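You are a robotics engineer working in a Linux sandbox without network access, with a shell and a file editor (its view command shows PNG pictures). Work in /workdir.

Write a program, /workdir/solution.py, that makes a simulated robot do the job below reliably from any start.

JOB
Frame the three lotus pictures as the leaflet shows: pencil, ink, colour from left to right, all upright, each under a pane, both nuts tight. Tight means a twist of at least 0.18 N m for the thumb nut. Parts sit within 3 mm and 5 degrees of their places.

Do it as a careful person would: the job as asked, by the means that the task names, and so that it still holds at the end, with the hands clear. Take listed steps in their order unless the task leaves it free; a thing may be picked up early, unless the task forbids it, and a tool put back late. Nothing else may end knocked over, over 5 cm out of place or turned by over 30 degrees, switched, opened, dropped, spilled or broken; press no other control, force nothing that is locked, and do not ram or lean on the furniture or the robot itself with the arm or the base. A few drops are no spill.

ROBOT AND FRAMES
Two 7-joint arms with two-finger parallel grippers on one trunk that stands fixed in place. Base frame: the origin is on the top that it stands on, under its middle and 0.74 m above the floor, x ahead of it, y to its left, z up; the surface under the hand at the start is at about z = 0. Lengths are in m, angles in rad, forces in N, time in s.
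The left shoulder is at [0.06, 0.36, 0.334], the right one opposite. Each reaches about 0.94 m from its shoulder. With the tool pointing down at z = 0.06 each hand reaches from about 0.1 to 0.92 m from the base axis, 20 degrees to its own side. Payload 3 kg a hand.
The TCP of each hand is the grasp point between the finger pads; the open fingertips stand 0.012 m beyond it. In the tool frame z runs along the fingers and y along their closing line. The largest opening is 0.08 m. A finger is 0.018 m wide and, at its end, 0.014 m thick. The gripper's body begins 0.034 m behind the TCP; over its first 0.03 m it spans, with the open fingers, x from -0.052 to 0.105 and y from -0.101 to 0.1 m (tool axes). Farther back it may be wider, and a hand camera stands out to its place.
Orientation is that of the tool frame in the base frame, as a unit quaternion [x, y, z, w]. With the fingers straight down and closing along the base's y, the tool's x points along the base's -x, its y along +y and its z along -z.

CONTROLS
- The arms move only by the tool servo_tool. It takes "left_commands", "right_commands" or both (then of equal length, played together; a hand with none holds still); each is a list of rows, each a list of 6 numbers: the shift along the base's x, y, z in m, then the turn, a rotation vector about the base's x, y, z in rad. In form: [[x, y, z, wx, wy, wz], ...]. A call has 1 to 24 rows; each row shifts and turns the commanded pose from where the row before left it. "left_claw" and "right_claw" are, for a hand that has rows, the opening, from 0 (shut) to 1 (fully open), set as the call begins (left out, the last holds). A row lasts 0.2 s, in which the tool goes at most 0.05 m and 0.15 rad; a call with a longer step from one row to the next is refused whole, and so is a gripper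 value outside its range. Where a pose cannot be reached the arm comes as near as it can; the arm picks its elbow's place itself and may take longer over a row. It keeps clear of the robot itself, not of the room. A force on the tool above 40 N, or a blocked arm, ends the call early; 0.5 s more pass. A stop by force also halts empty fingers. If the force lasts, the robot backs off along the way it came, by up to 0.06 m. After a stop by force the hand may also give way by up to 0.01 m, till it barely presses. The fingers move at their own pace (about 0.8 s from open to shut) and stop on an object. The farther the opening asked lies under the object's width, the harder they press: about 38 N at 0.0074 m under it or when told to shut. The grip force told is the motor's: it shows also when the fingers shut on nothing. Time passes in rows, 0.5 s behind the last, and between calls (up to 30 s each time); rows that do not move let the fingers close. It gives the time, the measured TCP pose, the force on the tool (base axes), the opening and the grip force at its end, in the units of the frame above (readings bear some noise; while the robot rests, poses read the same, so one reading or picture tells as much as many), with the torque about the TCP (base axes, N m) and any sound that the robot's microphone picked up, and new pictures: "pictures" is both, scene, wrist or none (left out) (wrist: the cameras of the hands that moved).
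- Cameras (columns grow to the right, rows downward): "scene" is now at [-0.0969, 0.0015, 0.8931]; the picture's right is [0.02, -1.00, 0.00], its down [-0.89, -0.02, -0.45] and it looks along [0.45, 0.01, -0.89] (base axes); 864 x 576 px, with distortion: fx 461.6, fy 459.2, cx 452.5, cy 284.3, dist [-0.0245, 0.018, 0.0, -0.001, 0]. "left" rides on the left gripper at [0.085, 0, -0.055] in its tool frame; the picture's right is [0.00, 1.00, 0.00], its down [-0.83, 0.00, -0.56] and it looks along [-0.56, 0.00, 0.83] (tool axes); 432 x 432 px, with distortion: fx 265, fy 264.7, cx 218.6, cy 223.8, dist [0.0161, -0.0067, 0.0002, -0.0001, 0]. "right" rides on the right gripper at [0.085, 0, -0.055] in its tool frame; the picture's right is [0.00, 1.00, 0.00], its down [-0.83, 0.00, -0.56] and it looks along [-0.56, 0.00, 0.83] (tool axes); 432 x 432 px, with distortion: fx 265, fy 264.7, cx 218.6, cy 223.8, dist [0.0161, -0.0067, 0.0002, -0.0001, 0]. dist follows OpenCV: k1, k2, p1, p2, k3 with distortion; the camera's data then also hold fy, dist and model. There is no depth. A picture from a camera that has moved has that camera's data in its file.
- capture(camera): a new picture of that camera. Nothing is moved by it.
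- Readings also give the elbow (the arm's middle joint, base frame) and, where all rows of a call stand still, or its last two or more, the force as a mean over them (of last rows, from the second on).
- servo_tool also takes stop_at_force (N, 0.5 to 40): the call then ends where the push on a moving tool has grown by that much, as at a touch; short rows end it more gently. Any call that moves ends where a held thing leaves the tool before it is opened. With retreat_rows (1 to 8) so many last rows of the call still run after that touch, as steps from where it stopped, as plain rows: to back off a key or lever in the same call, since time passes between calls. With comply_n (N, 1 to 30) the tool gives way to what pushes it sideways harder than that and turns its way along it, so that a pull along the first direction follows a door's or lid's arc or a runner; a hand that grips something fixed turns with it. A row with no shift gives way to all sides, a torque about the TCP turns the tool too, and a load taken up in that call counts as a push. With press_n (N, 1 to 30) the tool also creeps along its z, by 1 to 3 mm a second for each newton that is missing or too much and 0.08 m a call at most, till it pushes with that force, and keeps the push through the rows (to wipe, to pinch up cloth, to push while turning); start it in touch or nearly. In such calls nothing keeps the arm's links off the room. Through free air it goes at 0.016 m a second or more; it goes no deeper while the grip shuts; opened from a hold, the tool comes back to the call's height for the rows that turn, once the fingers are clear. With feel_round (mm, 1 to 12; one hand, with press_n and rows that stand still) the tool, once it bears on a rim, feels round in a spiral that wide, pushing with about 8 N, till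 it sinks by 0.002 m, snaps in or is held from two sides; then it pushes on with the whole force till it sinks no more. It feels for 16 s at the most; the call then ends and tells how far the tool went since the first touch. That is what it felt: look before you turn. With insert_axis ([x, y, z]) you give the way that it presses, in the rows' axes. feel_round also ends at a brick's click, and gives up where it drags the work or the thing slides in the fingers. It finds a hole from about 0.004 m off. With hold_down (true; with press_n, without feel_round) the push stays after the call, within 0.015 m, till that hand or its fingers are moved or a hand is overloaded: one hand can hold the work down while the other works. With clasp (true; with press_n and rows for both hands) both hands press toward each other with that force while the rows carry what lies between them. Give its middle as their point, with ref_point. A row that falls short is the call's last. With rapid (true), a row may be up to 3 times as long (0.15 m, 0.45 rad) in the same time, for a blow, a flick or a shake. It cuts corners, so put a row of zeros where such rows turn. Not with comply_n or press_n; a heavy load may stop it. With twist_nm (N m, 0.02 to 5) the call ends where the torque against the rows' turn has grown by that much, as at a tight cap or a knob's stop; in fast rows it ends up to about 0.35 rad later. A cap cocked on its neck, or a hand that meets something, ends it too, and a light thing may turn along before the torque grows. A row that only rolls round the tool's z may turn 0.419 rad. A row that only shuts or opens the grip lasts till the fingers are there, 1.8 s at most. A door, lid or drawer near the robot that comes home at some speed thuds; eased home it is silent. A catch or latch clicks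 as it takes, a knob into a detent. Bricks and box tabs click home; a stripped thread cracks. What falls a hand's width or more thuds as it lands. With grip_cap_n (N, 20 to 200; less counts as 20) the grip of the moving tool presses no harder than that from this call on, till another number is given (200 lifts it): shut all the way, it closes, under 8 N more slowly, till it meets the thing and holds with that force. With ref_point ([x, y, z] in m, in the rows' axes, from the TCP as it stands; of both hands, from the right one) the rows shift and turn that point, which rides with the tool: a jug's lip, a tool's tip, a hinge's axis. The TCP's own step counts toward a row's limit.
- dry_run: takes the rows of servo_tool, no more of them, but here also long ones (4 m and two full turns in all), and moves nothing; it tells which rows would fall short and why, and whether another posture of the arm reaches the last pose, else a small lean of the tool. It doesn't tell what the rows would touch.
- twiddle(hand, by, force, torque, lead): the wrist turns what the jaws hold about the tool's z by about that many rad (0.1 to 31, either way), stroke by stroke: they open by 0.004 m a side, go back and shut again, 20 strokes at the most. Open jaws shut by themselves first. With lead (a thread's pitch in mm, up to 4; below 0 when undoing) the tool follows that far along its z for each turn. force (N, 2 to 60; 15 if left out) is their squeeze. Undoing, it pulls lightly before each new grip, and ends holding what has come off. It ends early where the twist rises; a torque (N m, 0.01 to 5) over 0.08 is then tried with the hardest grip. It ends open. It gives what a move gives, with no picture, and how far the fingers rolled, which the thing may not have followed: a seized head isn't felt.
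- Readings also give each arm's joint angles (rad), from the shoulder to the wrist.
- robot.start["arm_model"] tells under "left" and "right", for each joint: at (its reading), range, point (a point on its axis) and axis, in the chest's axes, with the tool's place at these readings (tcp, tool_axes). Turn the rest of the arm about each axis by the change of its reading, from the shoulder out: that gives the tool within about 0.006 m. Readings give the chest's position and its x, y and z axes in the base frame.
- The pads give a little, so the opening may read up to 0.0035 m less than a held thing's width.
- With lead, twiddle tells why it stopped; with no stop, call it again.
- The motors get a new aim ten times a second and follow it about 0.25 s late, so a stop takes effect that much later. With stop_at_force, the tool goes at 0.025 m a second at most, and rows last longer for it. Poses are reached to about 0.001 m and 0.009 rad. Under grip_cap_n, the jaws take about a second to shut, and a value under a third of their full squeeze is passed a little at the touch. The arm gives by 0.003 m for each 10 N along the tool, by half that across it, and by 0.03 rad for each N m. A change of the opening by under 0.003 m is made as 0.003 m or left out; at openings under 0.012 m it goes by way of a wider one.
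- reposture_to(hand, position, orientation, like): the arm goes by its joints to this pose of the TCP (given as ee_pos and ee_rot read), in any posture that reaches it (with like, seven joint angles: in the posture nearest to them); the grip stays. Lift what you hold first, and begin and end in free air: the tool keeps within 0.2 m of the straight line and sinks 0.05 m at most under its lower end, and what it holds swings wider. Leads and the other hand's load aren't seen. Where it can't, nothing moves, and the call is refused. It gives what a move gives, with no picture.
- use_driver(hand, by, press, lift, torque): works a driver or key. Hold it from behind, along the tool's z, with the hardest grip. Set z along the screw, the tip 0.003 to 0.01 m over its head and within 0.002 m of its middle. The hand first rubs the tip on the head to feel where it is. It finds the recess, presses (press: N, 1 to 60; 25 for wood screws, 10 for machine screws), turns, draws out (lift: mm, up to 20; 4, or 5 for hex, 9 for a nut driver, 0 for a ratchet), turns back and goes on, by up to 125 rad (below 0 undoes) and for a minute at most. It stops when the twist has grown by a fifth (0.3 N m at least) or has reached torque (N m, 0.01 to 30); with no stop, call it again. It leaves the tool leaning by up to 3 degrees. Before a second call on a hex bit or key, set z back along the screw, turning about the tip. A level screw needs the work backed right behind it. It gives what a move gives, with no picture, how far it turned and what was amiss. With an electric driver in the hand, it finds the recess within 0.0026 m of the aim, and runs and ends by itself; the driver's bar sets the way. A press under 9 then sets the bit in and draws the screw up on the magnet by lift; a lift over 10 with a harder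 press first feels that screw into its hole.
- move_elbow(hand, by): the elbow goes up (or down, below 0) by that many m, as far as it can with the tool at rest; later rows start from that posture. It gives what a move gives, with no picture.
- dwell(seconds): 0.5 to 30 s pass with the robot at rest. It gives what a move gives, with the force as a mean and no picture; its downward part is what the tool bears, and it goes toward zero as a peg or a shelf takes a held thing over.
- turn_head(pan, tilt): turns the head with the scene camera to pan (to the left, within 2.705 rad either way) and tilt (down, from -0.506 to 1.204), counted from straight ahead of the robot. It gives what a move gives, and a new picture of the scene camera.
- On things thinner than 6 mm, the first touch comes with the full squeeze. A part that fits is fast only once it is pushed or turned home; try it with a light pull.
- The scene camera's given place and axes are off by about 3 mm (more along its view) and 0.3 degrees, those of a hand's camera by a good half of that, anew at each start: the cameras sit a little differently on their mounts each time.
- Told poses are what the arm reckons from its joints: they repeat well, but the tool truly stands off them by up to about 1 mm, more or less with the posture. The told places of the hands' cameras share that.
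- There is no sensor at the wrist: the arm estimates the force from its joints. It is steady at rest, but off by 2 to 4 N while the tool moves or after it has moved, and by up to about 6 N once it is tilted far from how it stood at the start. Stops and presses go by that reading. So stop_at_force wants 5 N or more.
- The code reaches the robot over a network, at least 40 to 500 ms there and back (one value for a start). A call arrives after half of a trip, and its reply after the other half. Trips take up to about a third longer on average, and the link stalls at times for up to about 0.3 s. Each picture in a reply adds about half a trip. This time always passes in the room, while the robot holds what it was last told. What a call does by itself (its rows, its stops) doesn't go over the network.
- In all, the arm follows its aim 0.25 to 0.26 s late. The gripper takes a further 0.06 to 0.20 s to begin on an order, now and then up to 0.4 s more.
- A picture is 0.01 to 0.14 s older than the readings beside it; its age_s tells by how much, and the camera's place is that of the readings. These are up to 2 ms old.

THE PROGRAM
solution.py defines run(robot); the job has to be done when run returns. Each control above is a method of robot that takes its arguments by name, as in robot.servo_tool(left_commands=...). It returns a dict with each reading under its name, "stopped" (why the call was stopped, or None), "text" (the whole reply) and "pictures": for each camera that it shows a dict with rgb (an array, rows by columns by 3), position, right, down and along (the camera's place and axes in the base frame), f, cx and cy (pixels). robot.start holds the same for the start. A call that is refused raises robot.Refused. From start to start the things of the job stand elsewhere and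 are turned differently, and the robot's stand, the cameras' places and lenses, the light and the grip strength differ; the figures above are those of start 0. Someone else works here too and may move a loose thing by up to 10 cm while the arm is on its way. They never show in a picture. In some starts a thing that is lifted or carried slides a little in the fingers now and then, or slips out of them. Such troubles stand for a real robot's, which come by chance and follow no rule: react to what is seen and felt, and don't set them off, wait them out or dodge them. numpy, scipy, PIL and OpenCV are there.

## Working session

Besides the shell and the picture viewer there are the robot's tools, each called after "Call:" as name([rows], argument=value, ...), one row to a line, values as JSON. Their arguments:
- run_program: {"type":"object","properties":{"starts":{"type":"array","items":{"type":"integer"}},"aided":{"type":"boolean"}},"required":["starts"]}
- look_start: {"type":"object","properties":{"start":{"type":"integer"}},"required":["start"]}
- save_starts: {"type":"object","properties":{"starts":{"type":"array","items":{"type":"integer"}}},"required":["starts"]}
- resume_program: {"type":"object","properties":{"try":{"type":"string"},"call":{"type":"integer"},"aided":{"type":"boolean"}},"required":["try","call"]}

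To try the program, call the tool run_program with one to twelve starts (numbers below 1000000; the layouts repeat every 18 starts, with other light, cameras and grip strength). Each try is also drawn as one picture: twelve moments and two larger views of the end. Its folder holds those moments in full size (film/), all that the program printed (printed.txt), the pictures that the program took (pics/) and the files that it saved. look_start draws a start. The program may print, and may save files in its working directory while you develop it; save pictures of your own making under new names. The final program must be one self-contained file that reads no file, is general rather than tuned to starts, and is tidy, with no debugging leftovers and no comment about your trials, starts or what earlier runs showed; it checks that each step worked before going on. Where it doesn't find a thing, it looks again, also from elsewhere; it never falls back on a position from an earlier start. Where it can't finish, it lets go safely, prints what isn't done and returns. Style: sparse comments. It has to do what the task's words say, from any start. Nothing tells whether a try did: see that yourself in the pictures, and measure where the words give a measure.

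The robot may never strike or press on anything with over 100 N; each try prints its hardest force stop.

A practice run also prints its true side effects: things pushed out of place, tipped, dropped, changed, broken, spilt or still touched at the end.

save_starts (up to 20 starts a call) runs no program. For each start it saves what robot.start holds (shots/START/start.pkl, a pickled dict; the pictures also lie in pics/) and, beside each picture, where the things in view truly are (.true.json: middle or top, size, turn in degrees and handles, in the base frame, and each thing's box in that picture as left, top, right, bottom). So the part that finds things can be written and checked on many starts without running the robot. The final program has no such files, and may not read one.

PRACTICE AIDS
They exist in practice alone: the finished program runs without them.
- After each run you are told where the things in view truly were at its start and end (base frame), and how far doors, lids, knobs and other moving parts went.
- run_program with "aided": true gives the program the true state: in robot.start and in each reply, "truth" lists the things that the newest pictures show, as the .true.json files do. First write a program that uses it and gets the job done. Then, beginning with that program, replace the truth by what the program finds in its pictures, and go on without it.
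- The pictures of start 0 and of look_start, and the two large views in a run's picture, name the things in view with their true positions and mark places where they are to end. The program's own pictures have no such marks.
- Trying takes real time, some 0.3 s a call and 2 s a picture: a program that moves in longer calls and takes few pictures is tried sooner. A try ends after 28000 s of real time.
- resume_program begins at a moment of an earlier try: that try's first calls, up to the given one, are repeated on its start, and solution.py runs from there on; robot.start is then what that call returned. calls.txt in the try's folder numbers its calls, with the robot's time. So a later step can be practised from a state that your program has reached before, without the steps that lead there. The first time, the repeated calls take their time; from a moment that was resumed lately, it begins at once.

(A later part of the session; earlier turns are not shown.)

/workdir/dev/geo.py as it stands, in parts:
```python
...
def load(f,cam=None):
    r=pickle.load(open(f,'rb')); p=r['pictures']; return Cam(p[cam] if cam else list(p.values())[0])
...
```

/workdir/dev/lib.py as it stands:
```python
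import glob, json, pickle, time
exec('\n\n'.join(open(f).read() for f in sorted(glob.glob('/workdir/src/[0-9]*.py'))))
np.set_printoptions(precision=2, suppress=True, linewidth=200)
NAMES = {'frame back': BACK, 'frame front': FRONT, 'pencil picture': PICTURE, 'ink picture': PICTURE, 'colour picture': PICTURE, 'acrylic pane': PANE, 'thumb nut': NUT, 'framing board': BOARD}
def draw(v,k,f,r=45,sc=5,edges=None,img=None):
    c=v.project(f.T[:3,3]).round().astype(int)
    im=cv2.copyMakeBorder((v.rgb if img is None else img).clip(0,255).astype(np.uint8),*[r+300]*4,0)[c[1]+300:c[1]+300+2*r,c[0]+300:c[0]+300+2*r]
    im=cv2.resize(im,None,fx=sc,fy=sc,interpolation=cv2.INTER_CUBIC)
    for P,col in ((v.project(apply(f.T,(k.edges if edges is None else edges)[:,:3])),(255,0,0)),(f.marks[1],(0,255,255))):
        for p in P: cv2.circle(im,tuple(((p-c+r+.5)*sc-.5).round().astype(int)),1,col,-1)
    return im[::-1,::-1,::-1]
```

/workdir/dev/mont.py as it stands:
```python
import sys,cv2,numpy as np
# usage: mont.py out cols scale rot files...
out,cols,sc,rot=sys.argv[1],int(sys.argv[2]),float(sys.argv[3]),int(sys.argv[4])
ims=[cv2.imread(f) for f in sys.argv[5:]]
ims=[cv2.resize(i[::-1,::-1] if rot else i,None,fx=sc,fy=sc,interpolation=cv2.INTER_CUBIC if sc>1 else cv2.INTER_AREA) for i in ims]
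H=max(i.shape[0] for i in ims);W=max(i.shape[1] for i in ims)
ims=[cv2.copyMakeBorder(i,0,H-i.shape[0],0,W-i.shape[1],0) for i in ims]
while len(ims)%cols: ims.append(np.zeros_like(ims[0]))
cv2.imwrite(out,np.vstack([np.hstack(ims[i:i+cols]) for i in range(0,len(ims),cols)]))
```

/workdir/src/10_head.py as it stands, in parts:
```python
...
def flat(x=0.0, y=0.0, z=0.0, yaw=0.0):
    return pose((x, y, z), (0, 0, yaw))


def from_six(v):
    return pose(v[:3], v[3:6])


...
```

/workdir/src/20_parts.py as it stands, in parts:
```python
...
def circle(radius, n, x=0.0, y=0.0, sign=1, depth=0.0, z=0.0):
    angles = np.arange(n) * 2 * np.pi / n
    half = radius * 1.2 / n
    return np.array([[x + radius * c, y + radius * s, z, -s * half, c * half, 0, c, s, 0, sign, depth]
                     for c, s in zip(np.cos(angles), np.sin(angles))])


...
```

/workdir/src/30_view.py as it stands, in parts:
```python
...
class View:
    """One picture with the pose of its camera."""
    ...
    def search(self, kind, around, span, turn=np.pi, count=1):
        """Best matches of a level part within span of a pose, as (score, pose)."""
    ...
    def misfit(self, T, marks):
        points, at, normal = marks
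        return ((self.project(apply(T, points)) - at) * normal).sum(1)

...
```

View /workdir/start0/pics/000_scene.png

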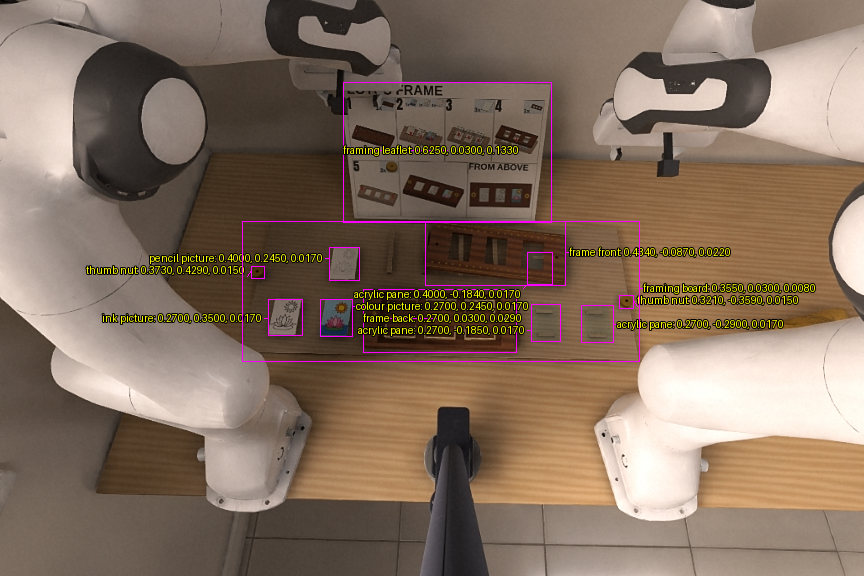

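```bash
cd /workdir && cat dev/t_nut.py dev/t_scene.py dev/t_fit.py dev/vis0.py; ls pics runs/002_start2 runs/004_start14; cat shots/0/pics/000_scene.true.json | head -80
```

```text
from lib import *
import vis0
C={('12','left'):[0.82,0.5,-4.48,-1.1,2.06,0.44],('12','right'):[0.37,-2.22,-1.82,-3.17,0.5,-0.22],('14','left'):[0.66,-0.24,1.75,-4.71,-2.26,-1.14]}
ims=[];im2=[]
for f,h,c in (('004_start12/left_hover','left',C['12','left']),('004_start14/left_hover','left',C['14','left']),('004_start12/right_shut','right',C['12','right']),('002_start2/nut0','left',[0]*6)):
    r=pickle.load(open(f'../runs/{f}.pkl','rb'))
    v=View(r['pictures'][h],from_six(np.array(c)*1e-3))
    sc,T=v.search(NUT,flat(v.T[0,3]+0.05,v.T[1,3],NUT.top),(0.06,0.1))[0]
    f=v.fit(NUT,T,[.01,.01,.003,.01,.01,1e-4]); print(six(f.T)*1e3,f.support)
    ims.append(draw(v,NUT,f,40)); im2.append(draw(v,NUT,f,40,img=np.dstack([v.rgb@np.float32(BRASS)*2]*3)))
cv2.imwrite('../pics/a.png',np.vstack([np.hstack(ims),np.hstack(im2)]))
from lib import *
import sys
for i in map(int,sys.argv[1:]):
    s=pickle.load(open(f'../shots/{i}/start.pkl','rb')); tr=json.load(open(f'../shots/{i}/pics/000_scene.true.json'))['things']
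    v=View(s['pictures']['scene']); out=[]; t=time.time()
    for k,n in ((BOARD,1),(BACK,2),(FRONT,2),(PICTURE,5),(PANE,8),(NUT,4)):
        c=v.search(k,flat(0.33,0,k.top),(0.1,0.2) if k is BOARD else (0.22,0.3) if k in (BACK,FRONT) else (0.22,0.58),0.15 if k is BOARD else 3.2,n)
        o=[]
        for sc,T in c:
            d,x=min(((norm(T[:2,3]-x['centre'][:2]),x) for x in tr),key=lambda a:a[0])
            o.append('%d'%(sc*100)+(('/%d'%(d*1e3) if NAMES.get(x['name']) is k else x['name'][:1]) if d<0.015 else '?'))
        out.append(k.name[:3]+' '+' '.join(o))
    print(i,' | '.join(out),'%.1fs'%(time.time()-t))
from lib import *
import vis0
C={('12','left'):[0.82,0.5,-4.48,-1.1,2.06,0.44],('12','right'):[0.37,-2.22,-1.82,-3.17,0.5,-0.22],('14','left'):[0.66,-0.24,1.75,-4.71,-2.26,-1.14],('14','right'):[-1.14,2.65,1.3,-2.22,3.39,-0.04]}
for (st,h),c in C.items():
    for n in ('hover','at','up'):
        r=pickle.load(open(f'../runs/004_start{st}/{h}_{n}.pkl','rb'))
        v=View(r['pictures'][h],from_six(np.array(c)*1e-3)); v.free=vis0.View(r,h,from_six(np.array(c)*1e-3),0.054 if n=='up' else 0.08).free
        for k in (PICTURE if h=='left' else PANE,NUT):
            if n=='up' and k is NUT: continue
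            sc,T=v.search(k,flat(v.T[0,3]+0.05,v.T[1,3],k.top+(0.05 if n=='up' else 0)),(0.06,0.1))[0]
            f=v.fit(k,T,[.01,.01,.01,.1,.1,.1 if k is not NUT else 1e-4])
            print(st,h,n,k.name,'%.2f'%sc,six(f.T)*1e3,'%.2f'%f.support,np.median(v.contrast(k,f.T),0),(v.read_picture(f.T)[0],np.array(v.debug)*100) if k is PICTURE else '')
for i in range(0,18,3):
    s=pickle.load(open(f'../shots/{i}/start.pkl','rb')); v=View(s['pictures']['scene'])
    print(i,[(v.read_picture(T)[0],(np.array(v.debug)*100).round(1).tolist()) for sc,T in v.search(PICTURE,flat(0.33,0,0.019),(0.2,0.5),0.2,3)].__repr__().replace('00000','')[:0], *[f'{v.read_picture(T)[0]} {np.array(v.debug)*100}' for sc,T in v.search(PICTURE,flat(0.33,0,0.019),(0.2,0.5),0.2,3)])
    print('   ',*['%.2f %s'%(sc,np.median(v.contrast(PANE,T),0)) for sc,T in v.search(PANE,flat(0.33,0,0.019),(0.2,0.5),0.2,8)][2:])
    print('   ',*['%.2f %s'%(sc,np.median(v.contrast(NUT,T),0)) for sc,T in v.search(NUT,flat(0.33,0,0.021),(0.2,0.5),0.2,4)])
import numpy as np, cv2, pickle
from scipy.spatial.transform import Rotation as Rot
from scipy.ndimage import gaussian_filter1d
def pose(p=(0,0,0), w=(0,0,0)):
    T=np.eye(4); T[:3,:3]=cv2.Rodrigues(np.array(w,float))[0]; T[:3,3]=p; return T
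def flat(x,y,z,yaw=0): return pose((x,y,z),(0,0,yaw))
inv=np.linalg.inv
def apply(T,P): return np.asarray(P)@T[:3,:3].T+T[:3,3]
def rotvec(T): return Rot.from_matrix(T[:3,:3]).as_rotvec()
def six(T): return np.r_[T[:3,3],rotvec(T)]
def toolpose(r,h):
    T=np.eye(4); T[:3,:3]=Rot.from_quat(r[h+'_ee_rot']).as_matrix(); T[:3,3]=r[h+'_ee_pos']; return T
MOUNT=np.array([[0,-.8268,-.5625,.085],[1,0,0,0],[0,-.5625,.8268,-.055],[0,0,0,1]])
class View:
    def __init__(s,r,cam,fix=np.eye(4),width=0.08):
        p=r['pictures'][cam]; s.p=p; s.rgb=p['rgb'].astype(np.float32); s.r=r
        u,_,v=np.linalg.svd(np.array([p['right'],p['down'],p['along']],float).T)
        s.told=np.eye(4); s.told[:3,:3]=u@v; s.told[:3,3]=p['position']; s.T=s.told@fix
        s.free=np.zeros(s.rgb.shape[:2],np.uint8); s.free[2:-2,2:-2]=1
        if cam!='scene':
            s.tool=s.told@inv(MOUNT); w=r.get(cam+'_width',width)/2
            for sg in (1,-1):
                for part in ([(-0.002,0.014),(0.011,0.014),(-0.002,-0.009),(0.018,-0.009)],[(0.002,-0.009),(0.018,-0.006),(0.011,-0.036),(0.06,-0.036)]):
                    uv=s.proj(apply(s.tool,[(x,sg*(w+y),z) for y,z in part for x in (-0.012,0.012)]))
                    cv2.fillConvexPoly(s.free,cv2.convexHull(uv.round().astype(np.int32)),0)
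    def proj(s,P):
        p=s.p; q=(np.asarray(P,float)-s.T[:3,3])@s.T[:3,:3]; z=np.maximum(q[...,2],1e-3); x=q[...,0]/z; y=q[...,1]/z; r=np.minimum(x*x+y*y,2.5)
        k1,k2,p1,p2,k3=p['dist']; g=1+k1*r+k2*r*r+k3*r**3
        return np.stack([p['f']*(x*g+2*p1*x*y+p2*(r+2*x*x))+p['cx'], p['fy']*(y*g+p1*(r+2*y*y)+2*p2*x*y)+p['cy']],-1)
def line(a,b,sign=1,drop=0,z=0,trim=0.001,step=0.006):
    a,b=np.array([*a,z],float),np.array([*b,z],float); L=np.linalg.norm(b-a); t=(b-a)/L
    n=max(1,round((L-2*trim)/step)); h=(L-2*trim)/n
    return [[*(a+t*(trim+h*(i+.5))),*(t*h/2),t[1],-t[0],0,sign,drop] for i in range(n)]
def poly(pts,**k): return sum((line(a,b,**k) for a,b in zip(pts,pts[1:]+pts[:1])),[])
def box(x,y,hx,hy,**k): return poly([(x+hx,y-hy),(x+hx,y+hy),(x-hx,y+hy),(x-hx,y-hy)],**k)
def ring(x,y,r,n,sign=1,drop=0,z=0):
    return [[x+r*c,y+r*s,z,-s*r*.15,c*r*.15,0,c,s,0,sign,drop] for c,s in ((np.cos(a),np.sin(a)) for a in np.arange(n)*2*np.pi/n)]
def measure(v,img,T,E,reach,outline=False):
    P=E[:,:3].copy()
    pr=lambda Q:v.proj(apply(T,Q))
    uv=pr(P); t=pr(P+E[:,3:6])-uv; n=t[:,::-1]*[1,-1]; n/=np.linalg.norm(n,axis=1)[:,None]
    n*=np.sign(((pr(P+1e-3*E[:,6:9])-uv)*n).sum(1))[:,None]
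    low=P-E[:,10:11]*[0,0,1]; side=((pr(low)-uv)*n).sum(1)
    ok=np.ones(len(P),bool)
    if outline: P[side>0]=low[side>0]; uv=pr(P)
    else: ok=(side<0.3)|(side>4)
    o=np.arange(-reach-2,reach+2.01,0.5)
    g=(uv[:,None,None]+np.linspace(-.85,.85,7)[None,:,None,None]*t[:,None,None]+o[None,None,:,None]*n[:,None,None]).astype(np.float32).reshape(len(P),-1,2)
    ok&=cv2.remap(v.free,g,None,cv2.INTER_NEAREST).min(1)>0
    prof=cv2.remap(img,g,None,cv2.INTER_LINEAR).reshape(len(P),7,-1).mean(1)
    d=(-2*E[:,9:10]*gaussian_filter1d(prof,1.2,axis=1,order=1,mode='nearest'))[:,3:-3]; o=o[3:-3]
    k=d[:,1:-1].argmax(1)+1; i=np.arange(len(P)); a,b,c=d[i,k-1],d[i,k],d[i,k+1]
    seen=ok.copy()
    ok&=(b>a)&(b>c)&(b>0)
    if ok.any(): ok&=b>0.3*np.median(b[ok])
    off=o[k]+0.25*(a-c)/np.minimum(a-2*b+c,-1e-9)
    return P,uv+n*off[:,None],n,ok,seen,b
def solve(v,T,P,uv,n,T0,sd,scale):
    for it in range(6):
        f=lambda T:((v.proj(apply(T,P))-uv)*n).sum(1)
        r=f(T); J=np.stack([(f(T@pose(e[:3],e[3:]))-r)/1e-5 for e in np.eye(6)*1e-5],1)
        w=1/(1+(r/max(0.5,scale*0.6**it))**2)**2/0.4**2
        d=-np.linalg.solve(J.T@(J*w[:,None])+np.diag(1/sd**2),J.T@(w*r)+six(inv(T0)@T)/sd**2)
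        T=T@pose(d[:3],d[3:])
    return T,f(T)
def fit(v,img,T,E,sd,reaches=(6,3,2),outline=False):
    T0=T
    for reach in reaches:
        P,uv,n,ok,seen,b=measure(v,img,T,E,reach,outline)
        T,r=solve(v,T,P[ok],uv[ok],n[ok],T0,np.array(sd),reach)
    return T,(P,uv,n,ok,r,seen)
def backmodel(hx=0.04075,hy=0.02825,t=0.003,pitch=0.08,gap=0.016,nfix=None):
    E=[]
    for y in (-pitch,0,pitch):
        for s in (1,-1):
            U=[(gap,-hy-t),(hx+t,-hy-t),(hx+t,hy+t),(gap,hy+t),(gap,hy),(hx,hy),(hx,-hy),(gap,-hy)]
            E+=poly([(s*a,y+s*b) for a,b in U],drop=0.007,step=0.0069)
    return np.array(E)
def frontmodel(dx=0.047,pitch=0.015,r=0.0023,hy=0.132,hr=0.0036):
    E=[]
    for s in (1,-1):
        for i in range(-9,10): E+=ring(s*dx,i*pitch,r,8)
        E+=ring(0,s*hy,hr,12,sign=-1)
    return np.array(E)
pics:
a.png
b.png
m0.png
m1.png
m2.png

runs/002_start2:
back0.pkl
back0.png
back1.pkl
back1.png
back2.pkl
back2.png
back3.pkl
back3.png
back4.pkl
back4.png
calls.txt
colour.pkl
colour.png
film
film.png
front0.pkl
front0.png
front1.pkl
front1.png
front2.pkl
front2.png
ink.pkl
ink.png
leaf0.pkl
leaf0.png
leaf1.pkl
leaf1.png
leaf2.pkl
leaf2.png
leaf3.pkl
leaf3.png
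nut0.pkl
nut0.png
nut1.pkl
nut1.png
pane0.pkl
pane0.png
pane1.pkl
pane1.png
pencil.pkl
pencil.png
pics
printed.txt
solution.py

runs/004_start14:
calls.txt
film
film.png
left00.pkl
left00.png
left01.pkl
left01.png
left02.pkl
left02.png
left03.pkl
left03.png
left04.pkl
left04.png
left05.pkl
left05.png
left06.pkl
left06.png
left07.pkl
left07.png
left08.pkl
left08.png
left09.pkl
left09.png
left10.pkl
left10.png
left11.pkl
left11.png
left12.pkl
left12.png
left13.pkl
left13.png
left_after.pkl
left_after.png
left_at.pkl
left_at.png
left_down.pkl
left_down.png
left_hover.pkl
left_hover.png
left_open.pkl
left_open.png
left_over.pkl
left_over.png
left_shut.pkl
left_shut.png
left_up.pkl
left_up.png
pics
printed.txt
right00.pkl
right00.png
right01.pkl
right01.png
right02.pkl
right02.png
right03.pkl
right03.png
right04.pkl
right04.png
right05.pkl
right05.png
right06.pkl
right06.png
right07.pkl
right07.png
right08.pkl
right08.png
right09.pkl
right09.png
right10.pkl
right10.png
right11.pkl
right11.png
right12.pkl
right12.png
right13.pkl
right13.png
right_after.pkl
right_after.png
right_at.pkl
right_at.png
right_down.pkl
right_down.png
right_hover.pkl
right_hover.png
right_open.pkl
right_open.png
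right_over.pkl
right_over.png
right_shut.pkl
right_shut.png
right_up.pkl
right_up.png
scene0.pkl
scene0.png
solution.py
{"time_s": 0.0, "things": [{"name": "frame back", "centre": [0.27, 0.03, 0.029], "size": [0.3, 0.125, 0.041], "yaw": -90.0, "tilt": 0, "foot_top_z": [0.008, 0.049], "box": [363, 289, 516, 352]}, {"name": "pencil picture", "centre": [0.4, 0.245, 0.017], "size": [0.055, 0.08, 0.004], "yaw": -90.0, "tilt": 0, "foot_top_z": [0.015, 0.019], "box": [329, 247, 359, 280]}, {"name": "acrylic pane", "centre": [0.4, -0.184, 0.017], "size": [0.055, 0.08, 0.003], "yaw": -91.0, "tilt": 0, "foot_top_z": [0.015, 0.018], "box": [527, 252, 552, 284]}, {"name": "ink picture", "centre": [0.27, 0.35, 0.017], "size": [0.055, 0.08, 0.004], "yaw": -90.0, "tilt": 0, "foot_top_z": [0.015, 0.019], "box": [268, 299, 302, 335]}, {"name": "acrylic pane", "centre": [0.27, -0.29, 0.017], "size": [0.055, 0.08, 0.003], "yaw": -90.0, "tilt": 0, "foot_top_z": [0.015, 0.018], "box": [581, 305, 613, 342]}, {"name": "colour picture", "centre": [0.27, 0.245, 0.017], "size": [0.055, 0.08, 0.004], "yaw": -90.0, "tilt": 0, "foot_top_z": [0.015, 0.019], "box": [320, 299, 352, 336]}, {"name": "acrylic pane", "centre": [0.27, -0.185, 0.017], "size": [0.055, 0.08, 0.003], "yaw": -90.0, "tilt": 0, "foot_top_z": [0.015, 0.018], "box": [531, 304, 560, 341]}, {"name": "frame front", "centre": [0.434, -0.087, 0.022], "size": [0.3, 0.125, 0.01], "yaw": -97.0, "tilt": 1, "foot_top_z": [0.014, 0.029], "box": [425, 221, 565, 285]}, {"name": "thumb nut", "centre": [0.373, 0.429, 0.015], "size": [0.026, 0.026, 0.013], "yaw": 157.0, "tilt": 0, "foot_top_z": [0.008, 0.021], "box": [251, 266, 264, 278]}, {"name": "thumb nut", "centre": [0.321, -0.359, 0.015], "size": [0.026, 0.026, 0.013], "yaw": 127.0, "tilt": 0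, "foot_top_z": [0.008, 0.021], "box": [619, 295, 633, 308]}, {"name": "framing leaflet", "centre": [0.625, 0.03, 0.133], "size": [0.42, 0.193, 0.265], "yaw": -90.0, "tilt": 0, "foot_top_z": [0.0, 0.265], "box": [343, 82, 551, 222]}, {"name": "framing board", "centre": [0.355, 0.03, 0.008], "size": [0.8, 0.32, 0.015], "yaw": -90.0, "tilt": 0, "foot_top_z": [0.0, 0.015], "box": [242, 221, 639, 361]}]}
```

```bash
cd /workdir/dev && python t_nut.py && python - <<'E'
import cv2,numpy as np
a=cv2.imread('../runs/002_start2/nut0.png');b=cv2.imread('../runs/002_start2/nut1.png')
cv2.imwrite('../pics/b.png',cv2.resize(np.hstack([a,b]),None,fx=2,fy=2,interpolation=cv2.INTER_CUBIC))
E
```

```text
[359.2  341.16  14.59   4.17  -1.08   0.  ] 0.6425411203838456
[339.06 376.23  22.99   0.58  -0.54  -0.  ] 0.2159062348974469
[ 394.4  -238.55   19.35   -2.76   -3.84    0.  ] 0.7307692307692306
[350.7  380.57  14.62  -0.05  -4.72   0.  ] 0.6503796537405371
```

View /workdir/pics/a.png

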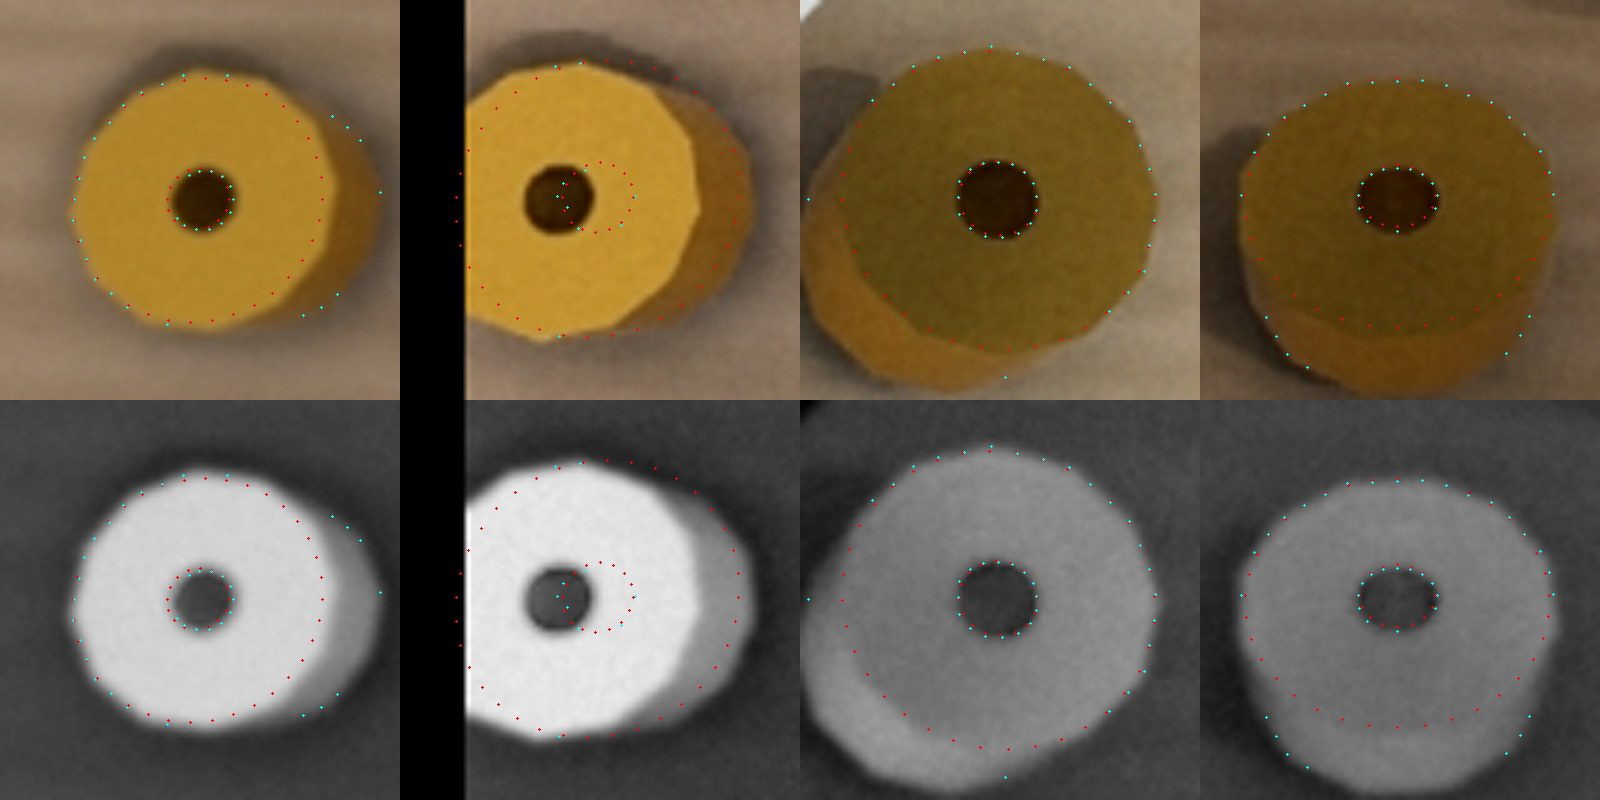

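View /workdir/pics/b.png

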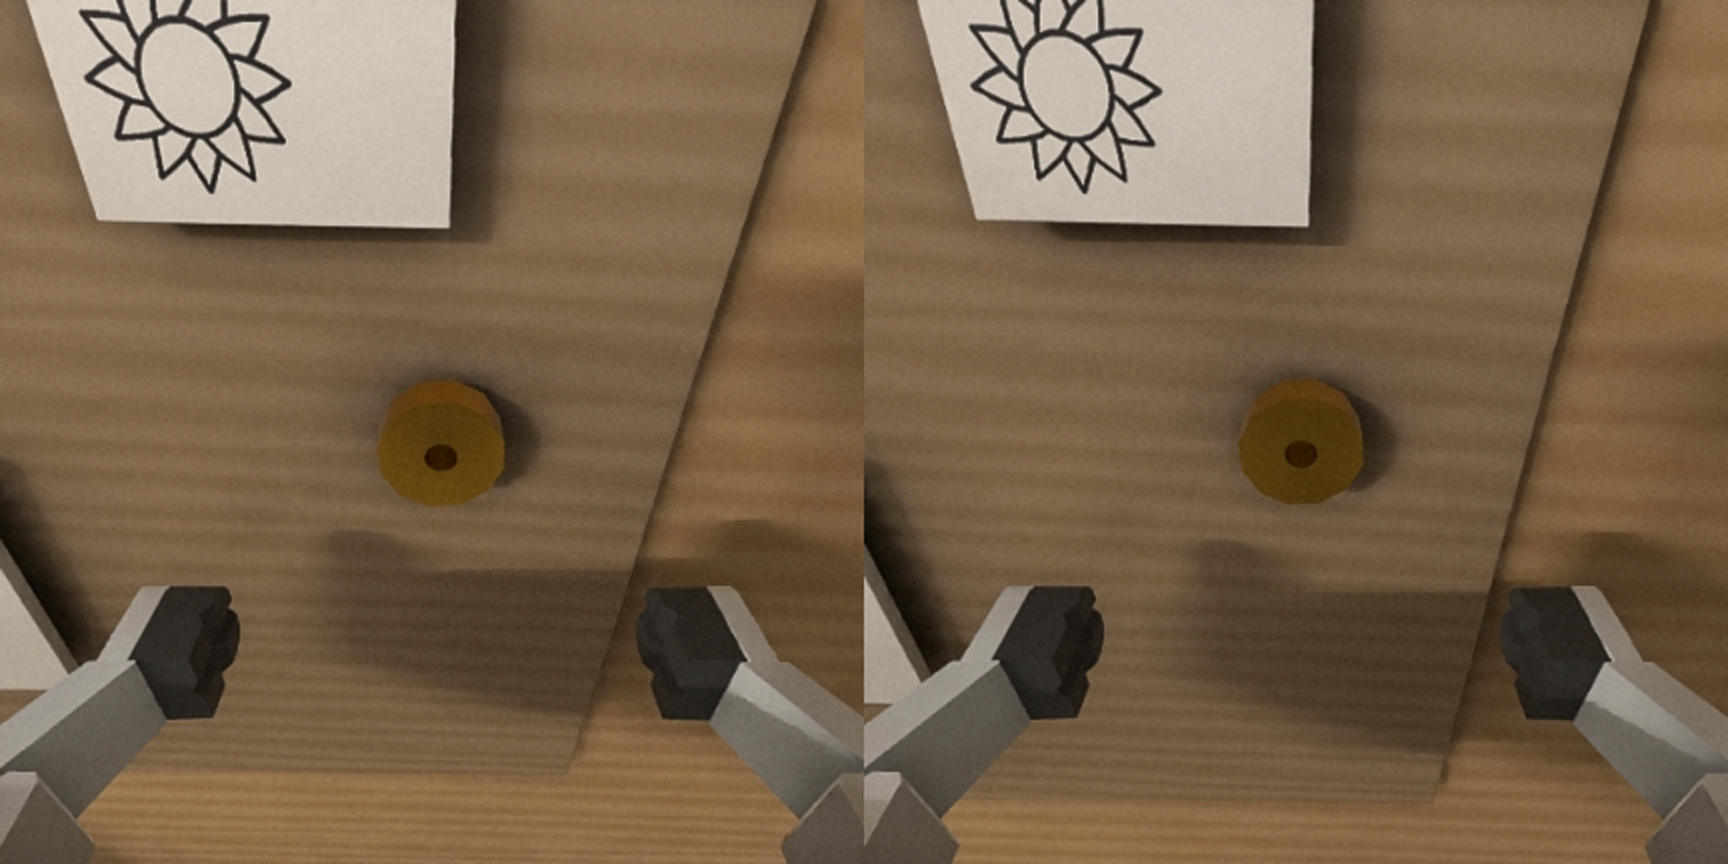

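```bash
cd /workdir/dev && cat > t_nut.py <<'E'
from lib import *
C={('12','left'):[0.82,0.5,-4.48,-1.1,2.06,0.44],('12','right'):[0.37,-2.22,-1.82,-3.17,0.5,-0.22],('14','left'):[0.66,-0.24,1.75,-4.71,-2.26,-1.14]}
V=[]
for f,h,c in (('004_start12/left_hover','left',C['12','left']),('004_start14/left_hover','left',C['14','left']),('004_start12/right_shut','right',C['12','right']),('002_start2/nut0','left',[0]*6)):
    r=pickle.load(open(f'../runs/{f}.pkl','rb'))
    v=View(r['pictures'][h],from_six(np.array(c)*1e-3))
    sc,T=v.search(NUT,flat(v.T[0,3]+0.05,v.T[1,3],NUT.top),(0.06,0.1))[0]
    V.append((v,T))
for depth in (0.007,0.008,0.009,0.010,0.011):
    E=np.vstack([circle(0.0128, 36, depth=depth), circle(0.003, 16, sign=-1)])
    ims=[]
    for v,T in V:
        f=v.fit(NUT,T,[.01,.01,.01,.01,.01,1e-4],E,(10,6,4,2,2)); print(depth,six(f.T)*1e3,'%.2f %.2f'%(f.support,np.abs(v.misfit(f.T,f.marks)).mean()))
        ims.append(draw(v,NUT,f,40,edges=E))
    if depth==0.009: cv2.imwrite('../pics/a.png',np.hstack(ims))
E
python t_nut.py; python mont.py ../pics/b.png 2 2 1 ../runs/002_start2/leaf[0-3].png
```

```text
0.007 [358.11 334.98  22.87  -1.58  -0.94  -0.  ] 0.83 0.36
0.007 [338.66 378.49  24.6    0.     1.74  -0.  ] 0.82 0.37
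0.007 [ 392.13 -236.02   23.31    1.36   -0.58   -0.  ] 0.78 0.41
0.007 [346.31 380.54  19.68  -0.32   1.01  -0.  ] 0.81 0.39
0.008 [358.28 336.    21.53  -2.2   -1.08  -0.  ] 0.83 0.21
0.008 [338.89 379.96  22.56   0.95   0.63   0.  ] 0.92 0.30
0.008 [ 392.57 -236.5    22.52   -0.22   -1.58   -0.  ] 0.92 0.35
0.008 [346.93 380.56  18.97   0.36  -0.1   -0.  ] 1.00 0.39
0.009 [358.5  337.16  19.94  -0.15  -1.38  -0.  ] 0.86 0.17
0.009 [339.06 381.28  20.91   2.54  -0.21   0.  ] 0.92 0.26
0.009 [ 393.34 -237.31   21.26   -1.74   -1.18   -0.  ] 0.97 0.36
0.009 [347.73 380.58  18.1    0.63  -0.69  -0.  ] 1.00 0.36
0.01 [358.71 338.39  18.23   3.01  -1.5   -0.  ] 0.86 0.24
0.01 [339.23 382.8   19.07   2.71  -0.35  -0.  ] 0.96 0.31
0.01 [ 394.16 -238.19   19.99    0.78    0.4     0.  ] 0.91 0.35
0.01 [348.53 380.58  17.28  -0.37   0.8   -0.  ] 0.98 0.39
0.011 [358.93 339.71  16.43   4.6   -1.67  -0.  ] 0.86 0.36
0.011 [339.39 384.3   17.25   2.46  -0.2   -0.  ] 0.79 0.30
0.011 [ 394.85 -238.98   18.82    0.63    0.84    0.  ] 0.87 0.33
0.011 [349.45 380.6   16.25  -0.5    0.89  -0.  ] 0.85 0.36
```

View /workdir/pics/a.png

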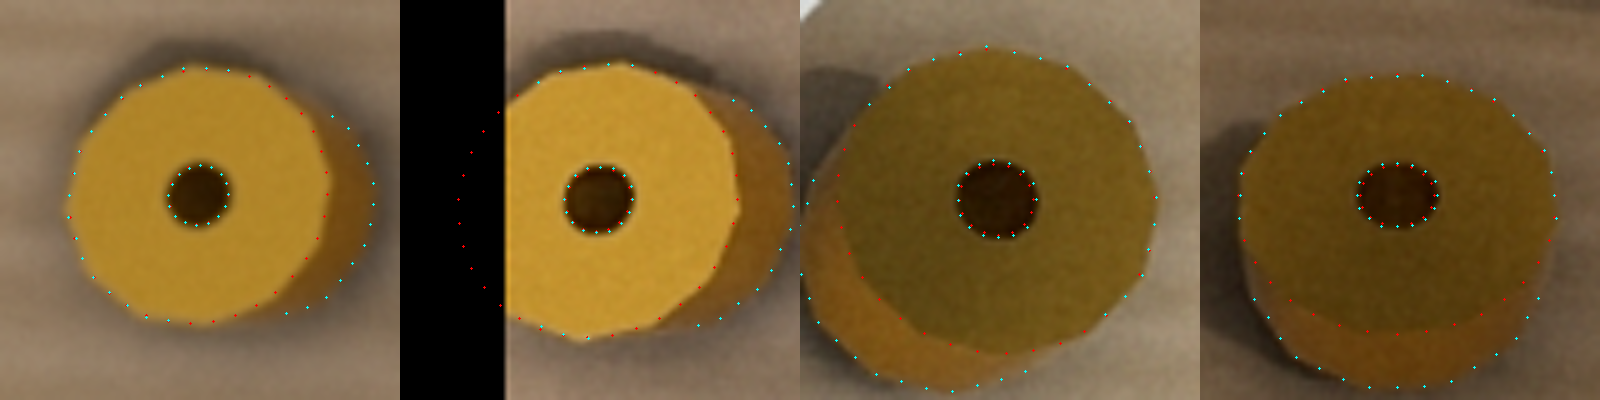

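View /workdir/pics/b.png

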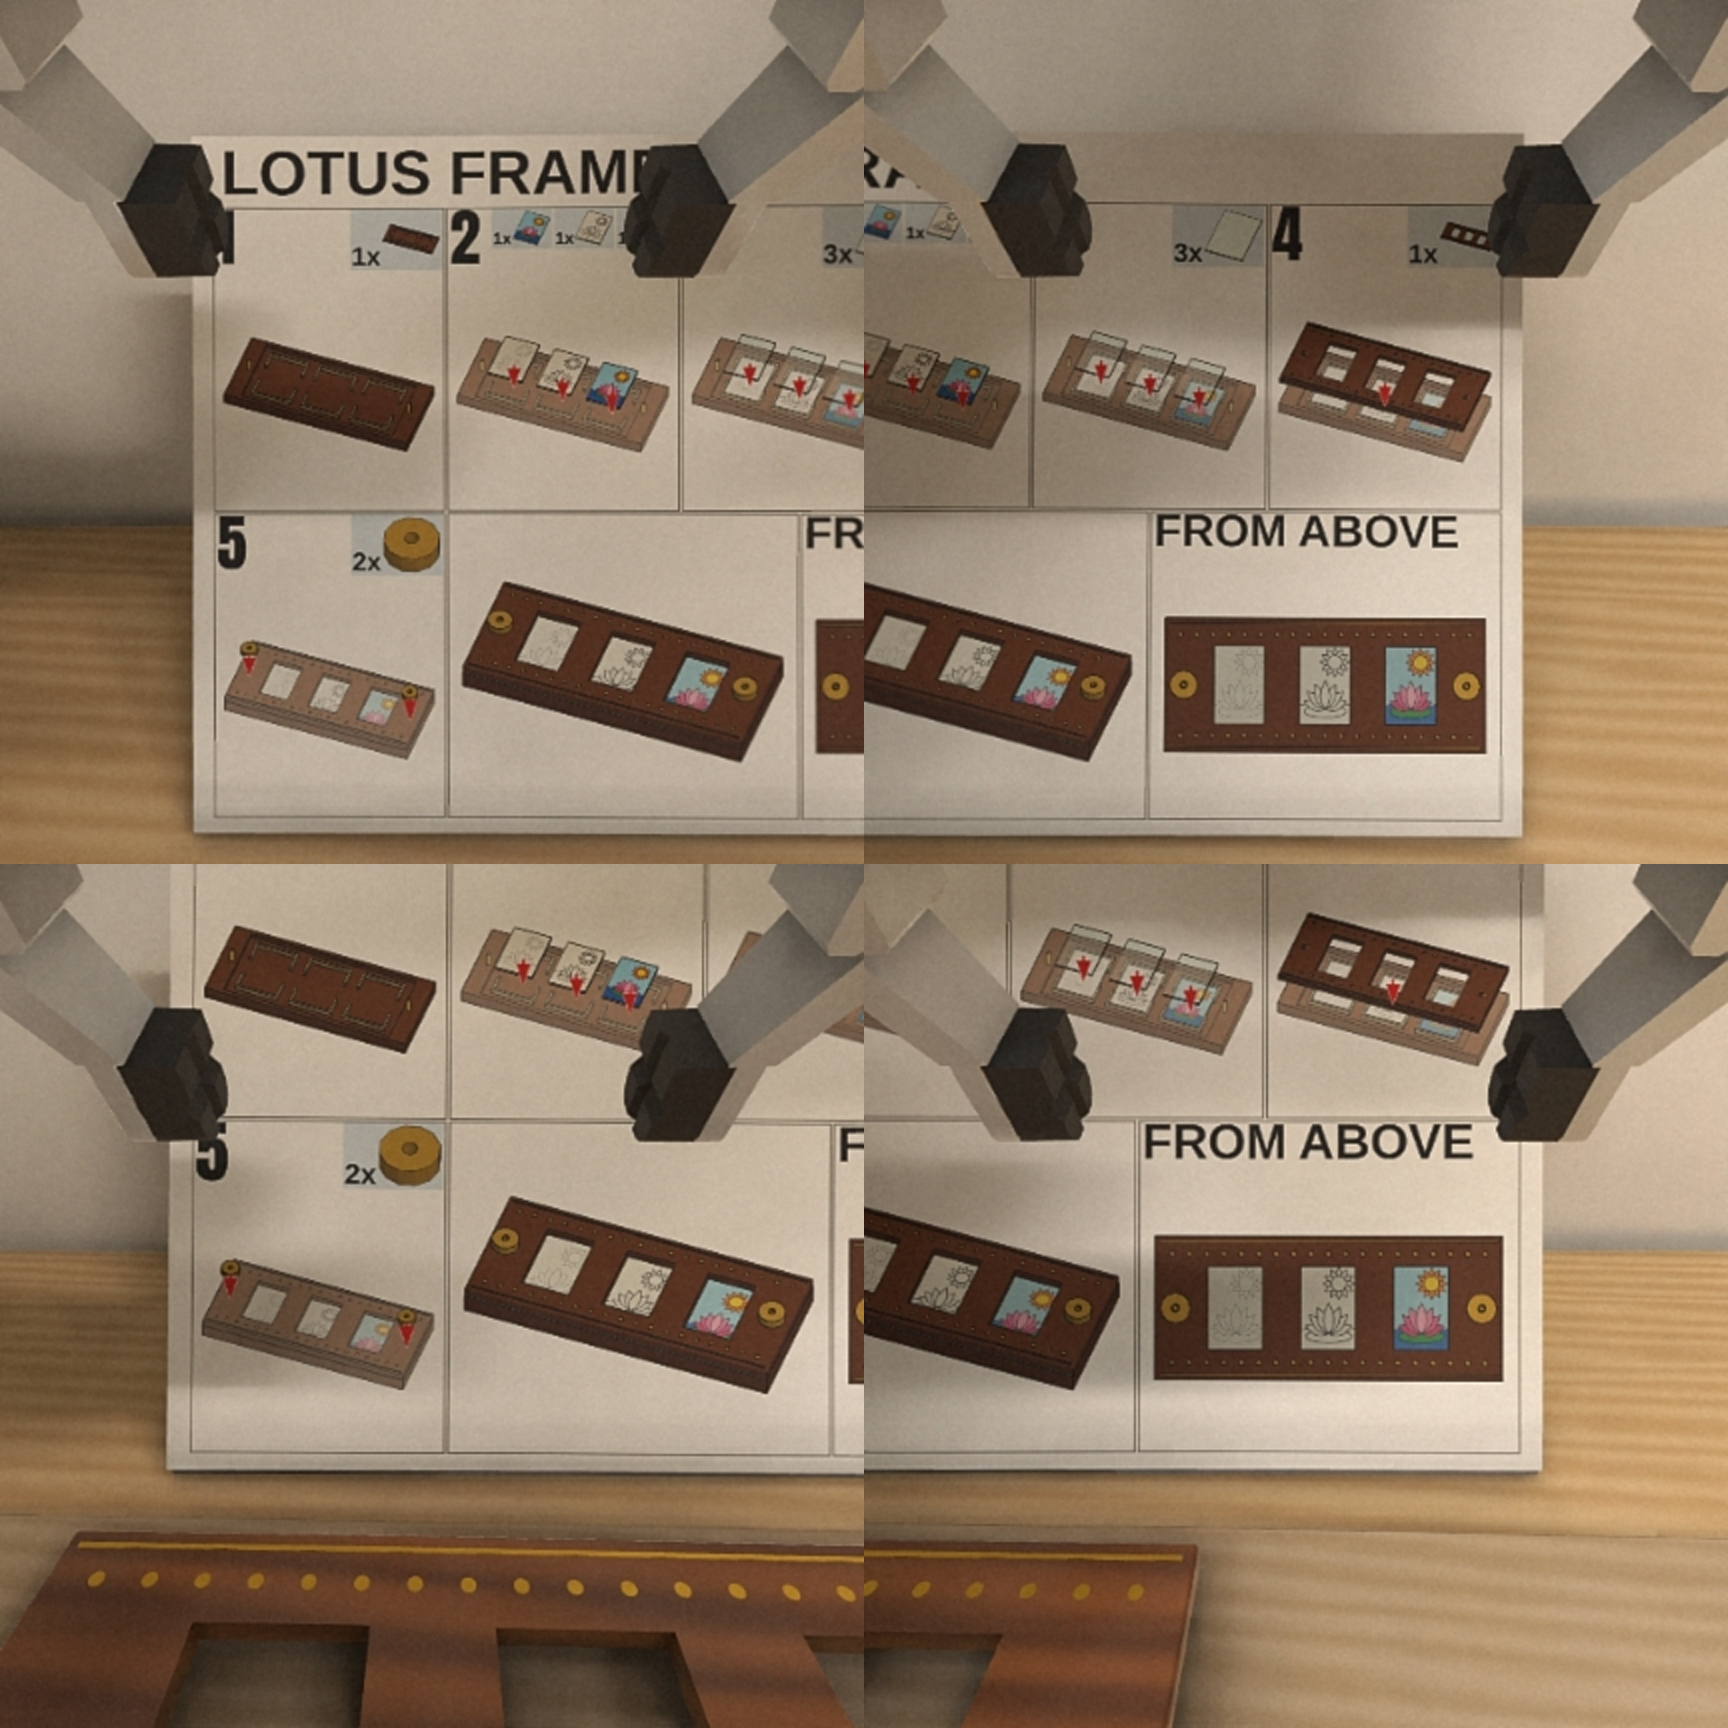

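```bash
cd /workdir && python - <<'E'
import json,numpy as np,pickle
for i in range(18):
    tr=json.load(open(f'shots/{i}/pics/000_scene.true.json'))['things']
    b=[t for t in tr if t['name']=='framing board'][0]; a=np.radians(b['yaw']+90); R=np.array([[np.cos(a),np.sin(a)],[-np.sin(a),np.cos(a)]])
    o=[]
    for t in tr:
        if t['name'] in('frame back','frame front','thumb nut','framing leaflet'):
            d=R@(np.array(t['centre'][:2])-b['centre'][:2])*1e3
            o.append('%s(%d,%d,%d)'%(t['name'].split()[1][:2],*d,t['yaw']-b['yaw'] if 'nut' not in t['name'] else t['tilt']))
    print(i,b['centre'][:2],b['yaw']+90,*o,[ (t['name'],t['centre']) for t in tr if not any(k in t['name'] for k in('fram','pict','pane','nut'))])
s=pickle.load(open('shots/3/start.pkl','rb')); print({k:v for k,v in s['pictures']['left'].items() if k!='rgb'})
E
ls runs/004_start14/pics | head -5; cat runs/004_start14/pics/$(ls runs/004_start14/pics | grep json | sed -n 9p) | head -c 700
```

```text
0 [0.355, 0.03] 0.0 ba(-84,0,0) fr(79,-117,-7) nu(18,399,0) nu(-33,-389,0) le(270,0,0) []
1 [0.355, 0.03] 0.0 ba(-84,0,0) fr(77,28,175) nu(-3,351,0) nu(82,-281,0) le(270,0,0) []
2 [0.343, 0.033] -1.0 ba(-85,0,0) fr(80,0,0) nu(-1,347,0) nu(33,-359,0) le(281,-65,1) []
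000_left.json
000_left.png
000_right.json
000_right.png
000_scene.json
{"position": [0.1555, 0.0773, 0.16], "right": [-0.0014, 1.0, -0.0045], "down": [0.8249, 0.0036, 0.5653], "along": [0.5654, -0.003, -0.8249], "f": 265.0, "cx": 218.6, "cy": 223.8, "fy": 264.7, "dist": [0.0161, -0.0067, 0.0002, -0.0001, 0], "model": "radial", "age_s": 0.029}Traceback (most recent call last):
  File "<stdin>", line 4, in <module>
IndexError: list index out of range
```

```bash
cd /workdir && python - <<'E'
import json,numpy as np,pickle,glob
for i in range(18):
    tr=json.load(open(f'shots/{i}/pics/000_scene.true.json'))['things']
    o=[]
    for t in tr:
        if t['name'] in('frame back','frame front','thumb nut','framing leaflet','framing board','colour picture'):
            d=np.array(t['centre'][:2])*1e3
            o.append('%s(%d,%d,%d)'%(t['name'].split()[1][:2],*d,t['yaw']+90 if 'nut' not in t['name'] else t['tilt']))
    print(i,*o,[ (t['name'],t['centre']) for t in tr if not any(k in t['name'] for k in('fram','pict','pane','nut'))])
s=pickle.load(open('shots/3/start.pkl','rb')); print({k:v for k,v in s['pictures']['left'].items() if k!='rgb'}, s['left_ee_rot'])
E
python dev/mont.py pics/a.png 3 0.7 0 shots/{3,4,5,7,8,15}/pics/000_scene.png
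```

```text
0 ba(270,30,0) pi(270,245,0) fr(434,-87,-7) nu(373,429,0) nu(321,-359,0) le(625,30,0) bo(355,30,0) []
1 ba(270,30,0) pi(270,245,0) fr(432,59,175) nu(352,381,0) nu(437,-251,0) le(625,30,0) bo(355,30,0) []
2 ba(258,35,-1) pi(262,250,-1) fr(423,31,-1) nu(348,380,0) nu(370,-327,0) le(623,-37,0) bo(343,33,-1) []
3 ba(228,48,190) pi(255,252,-3) fr(409,29,-3) nu(411,312,0) nu(389,-244,0) le(635,19,0) []
4 ba(207,66,208) pi(252,288,0) fr(416,72,0) nu(360,425,0) nu(404,-202,0) le(623,98,0) []
5 ba(187,49,18) pi(262,249,-2) fr(420,29,-2) nu(323,426,0) nu(392,-252,0) le(625,30,0) bo(340,31,-2) []
6 ba(270,-70,0) pi(270,145,0) fr(435,-70,0) nu(313,337,46) nu(408,-360,0) le(625,-70,0) bo(355,-70,0) []
7 ba(212,92,218) pi(270,295,0) fr(435,80,0) nu(373,389,0) nu(376,-203,0) le(625,80,0) bo(355,80,0) []
8 ba(182,37,-6) pi(254,256,-2) fr(413,36,-2) nu(425,420,0) nu(404,-290,0) le(631,11,0) bo(333,38,-2) []
9 ba(181,-95,8) pi(236,129,3) fr(412,-77,3) nu(309,343,0) nu(343,-460,0) le(633,-48,0) bo(332,-81,3) []
10 ba(207,62,173) pi(263,295,0) fr(429,81,0) nu(427,443,0) nu(395,-287,0) le(626,81,-1) bo(349,80,0) []
11 ba(236,33,3) pi(227,248,3) fr(401,41,3) nu(376,406,0) nu(356,-262,0) le(629,-18,-2) bo(321,37,3) []
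12 ba(266,35,0) pi(266,250,0) fr(431,35,0) nu(358,336,0) nu(392,-239,0) le(630,26,-1) bo(351,35,0) []
13 ba(266,-63,0) pi(266,152,0) fr(431,-63,0) nu(346,336,0) nu(373,-409,0) le(631,33,1) bo(351,-63,0) []
14 ba(251,76,0) pi(252,291,0) fr(416,75,0) nu(339,381,0) nu(419,-199,0) le(626,111,2) bo(336,75,0) []
15 ba(224,36,-18) pi(257,243,0) fr(424,29,0) nu(337,346,0) nu(429,-278,0) le(625,32,0) bo(344,28,0) []
16 ba(235,37,0) pi(236,252,0) fr(400,35,0) nu(333,422,0) nu(320,-296,0) le(608,50,-1) bo(320,36,0) []
17 ba(245,26,-1) pi(247,241,-1) fr(410,25,-1) nu(316,411,0) nu(332,-281,0) le(630,49,1) bo(330,26,-1) []
{'position': array([0.5566, 0.1923, 0.4122]), 'right': array([ 2.e-04,  1.e+00, -8.e-04]), 'down': array([8.277e-01, 3.000e-04, 5.613e-01]), 'along': array([ 5.613e-01, -8.000e-04, -8.277e-01]), 'f': 265.0, 'cx': 218.6, 'cy': 223.8, 'fy': 264.7, 'dist': array([ 0.0161, -0.0067,  0.0002, -0.0001,  0.    ]), 'model': 'radial', 'age_s': 0.095} [0.0, 1.0, 0.0, 0.0]
```

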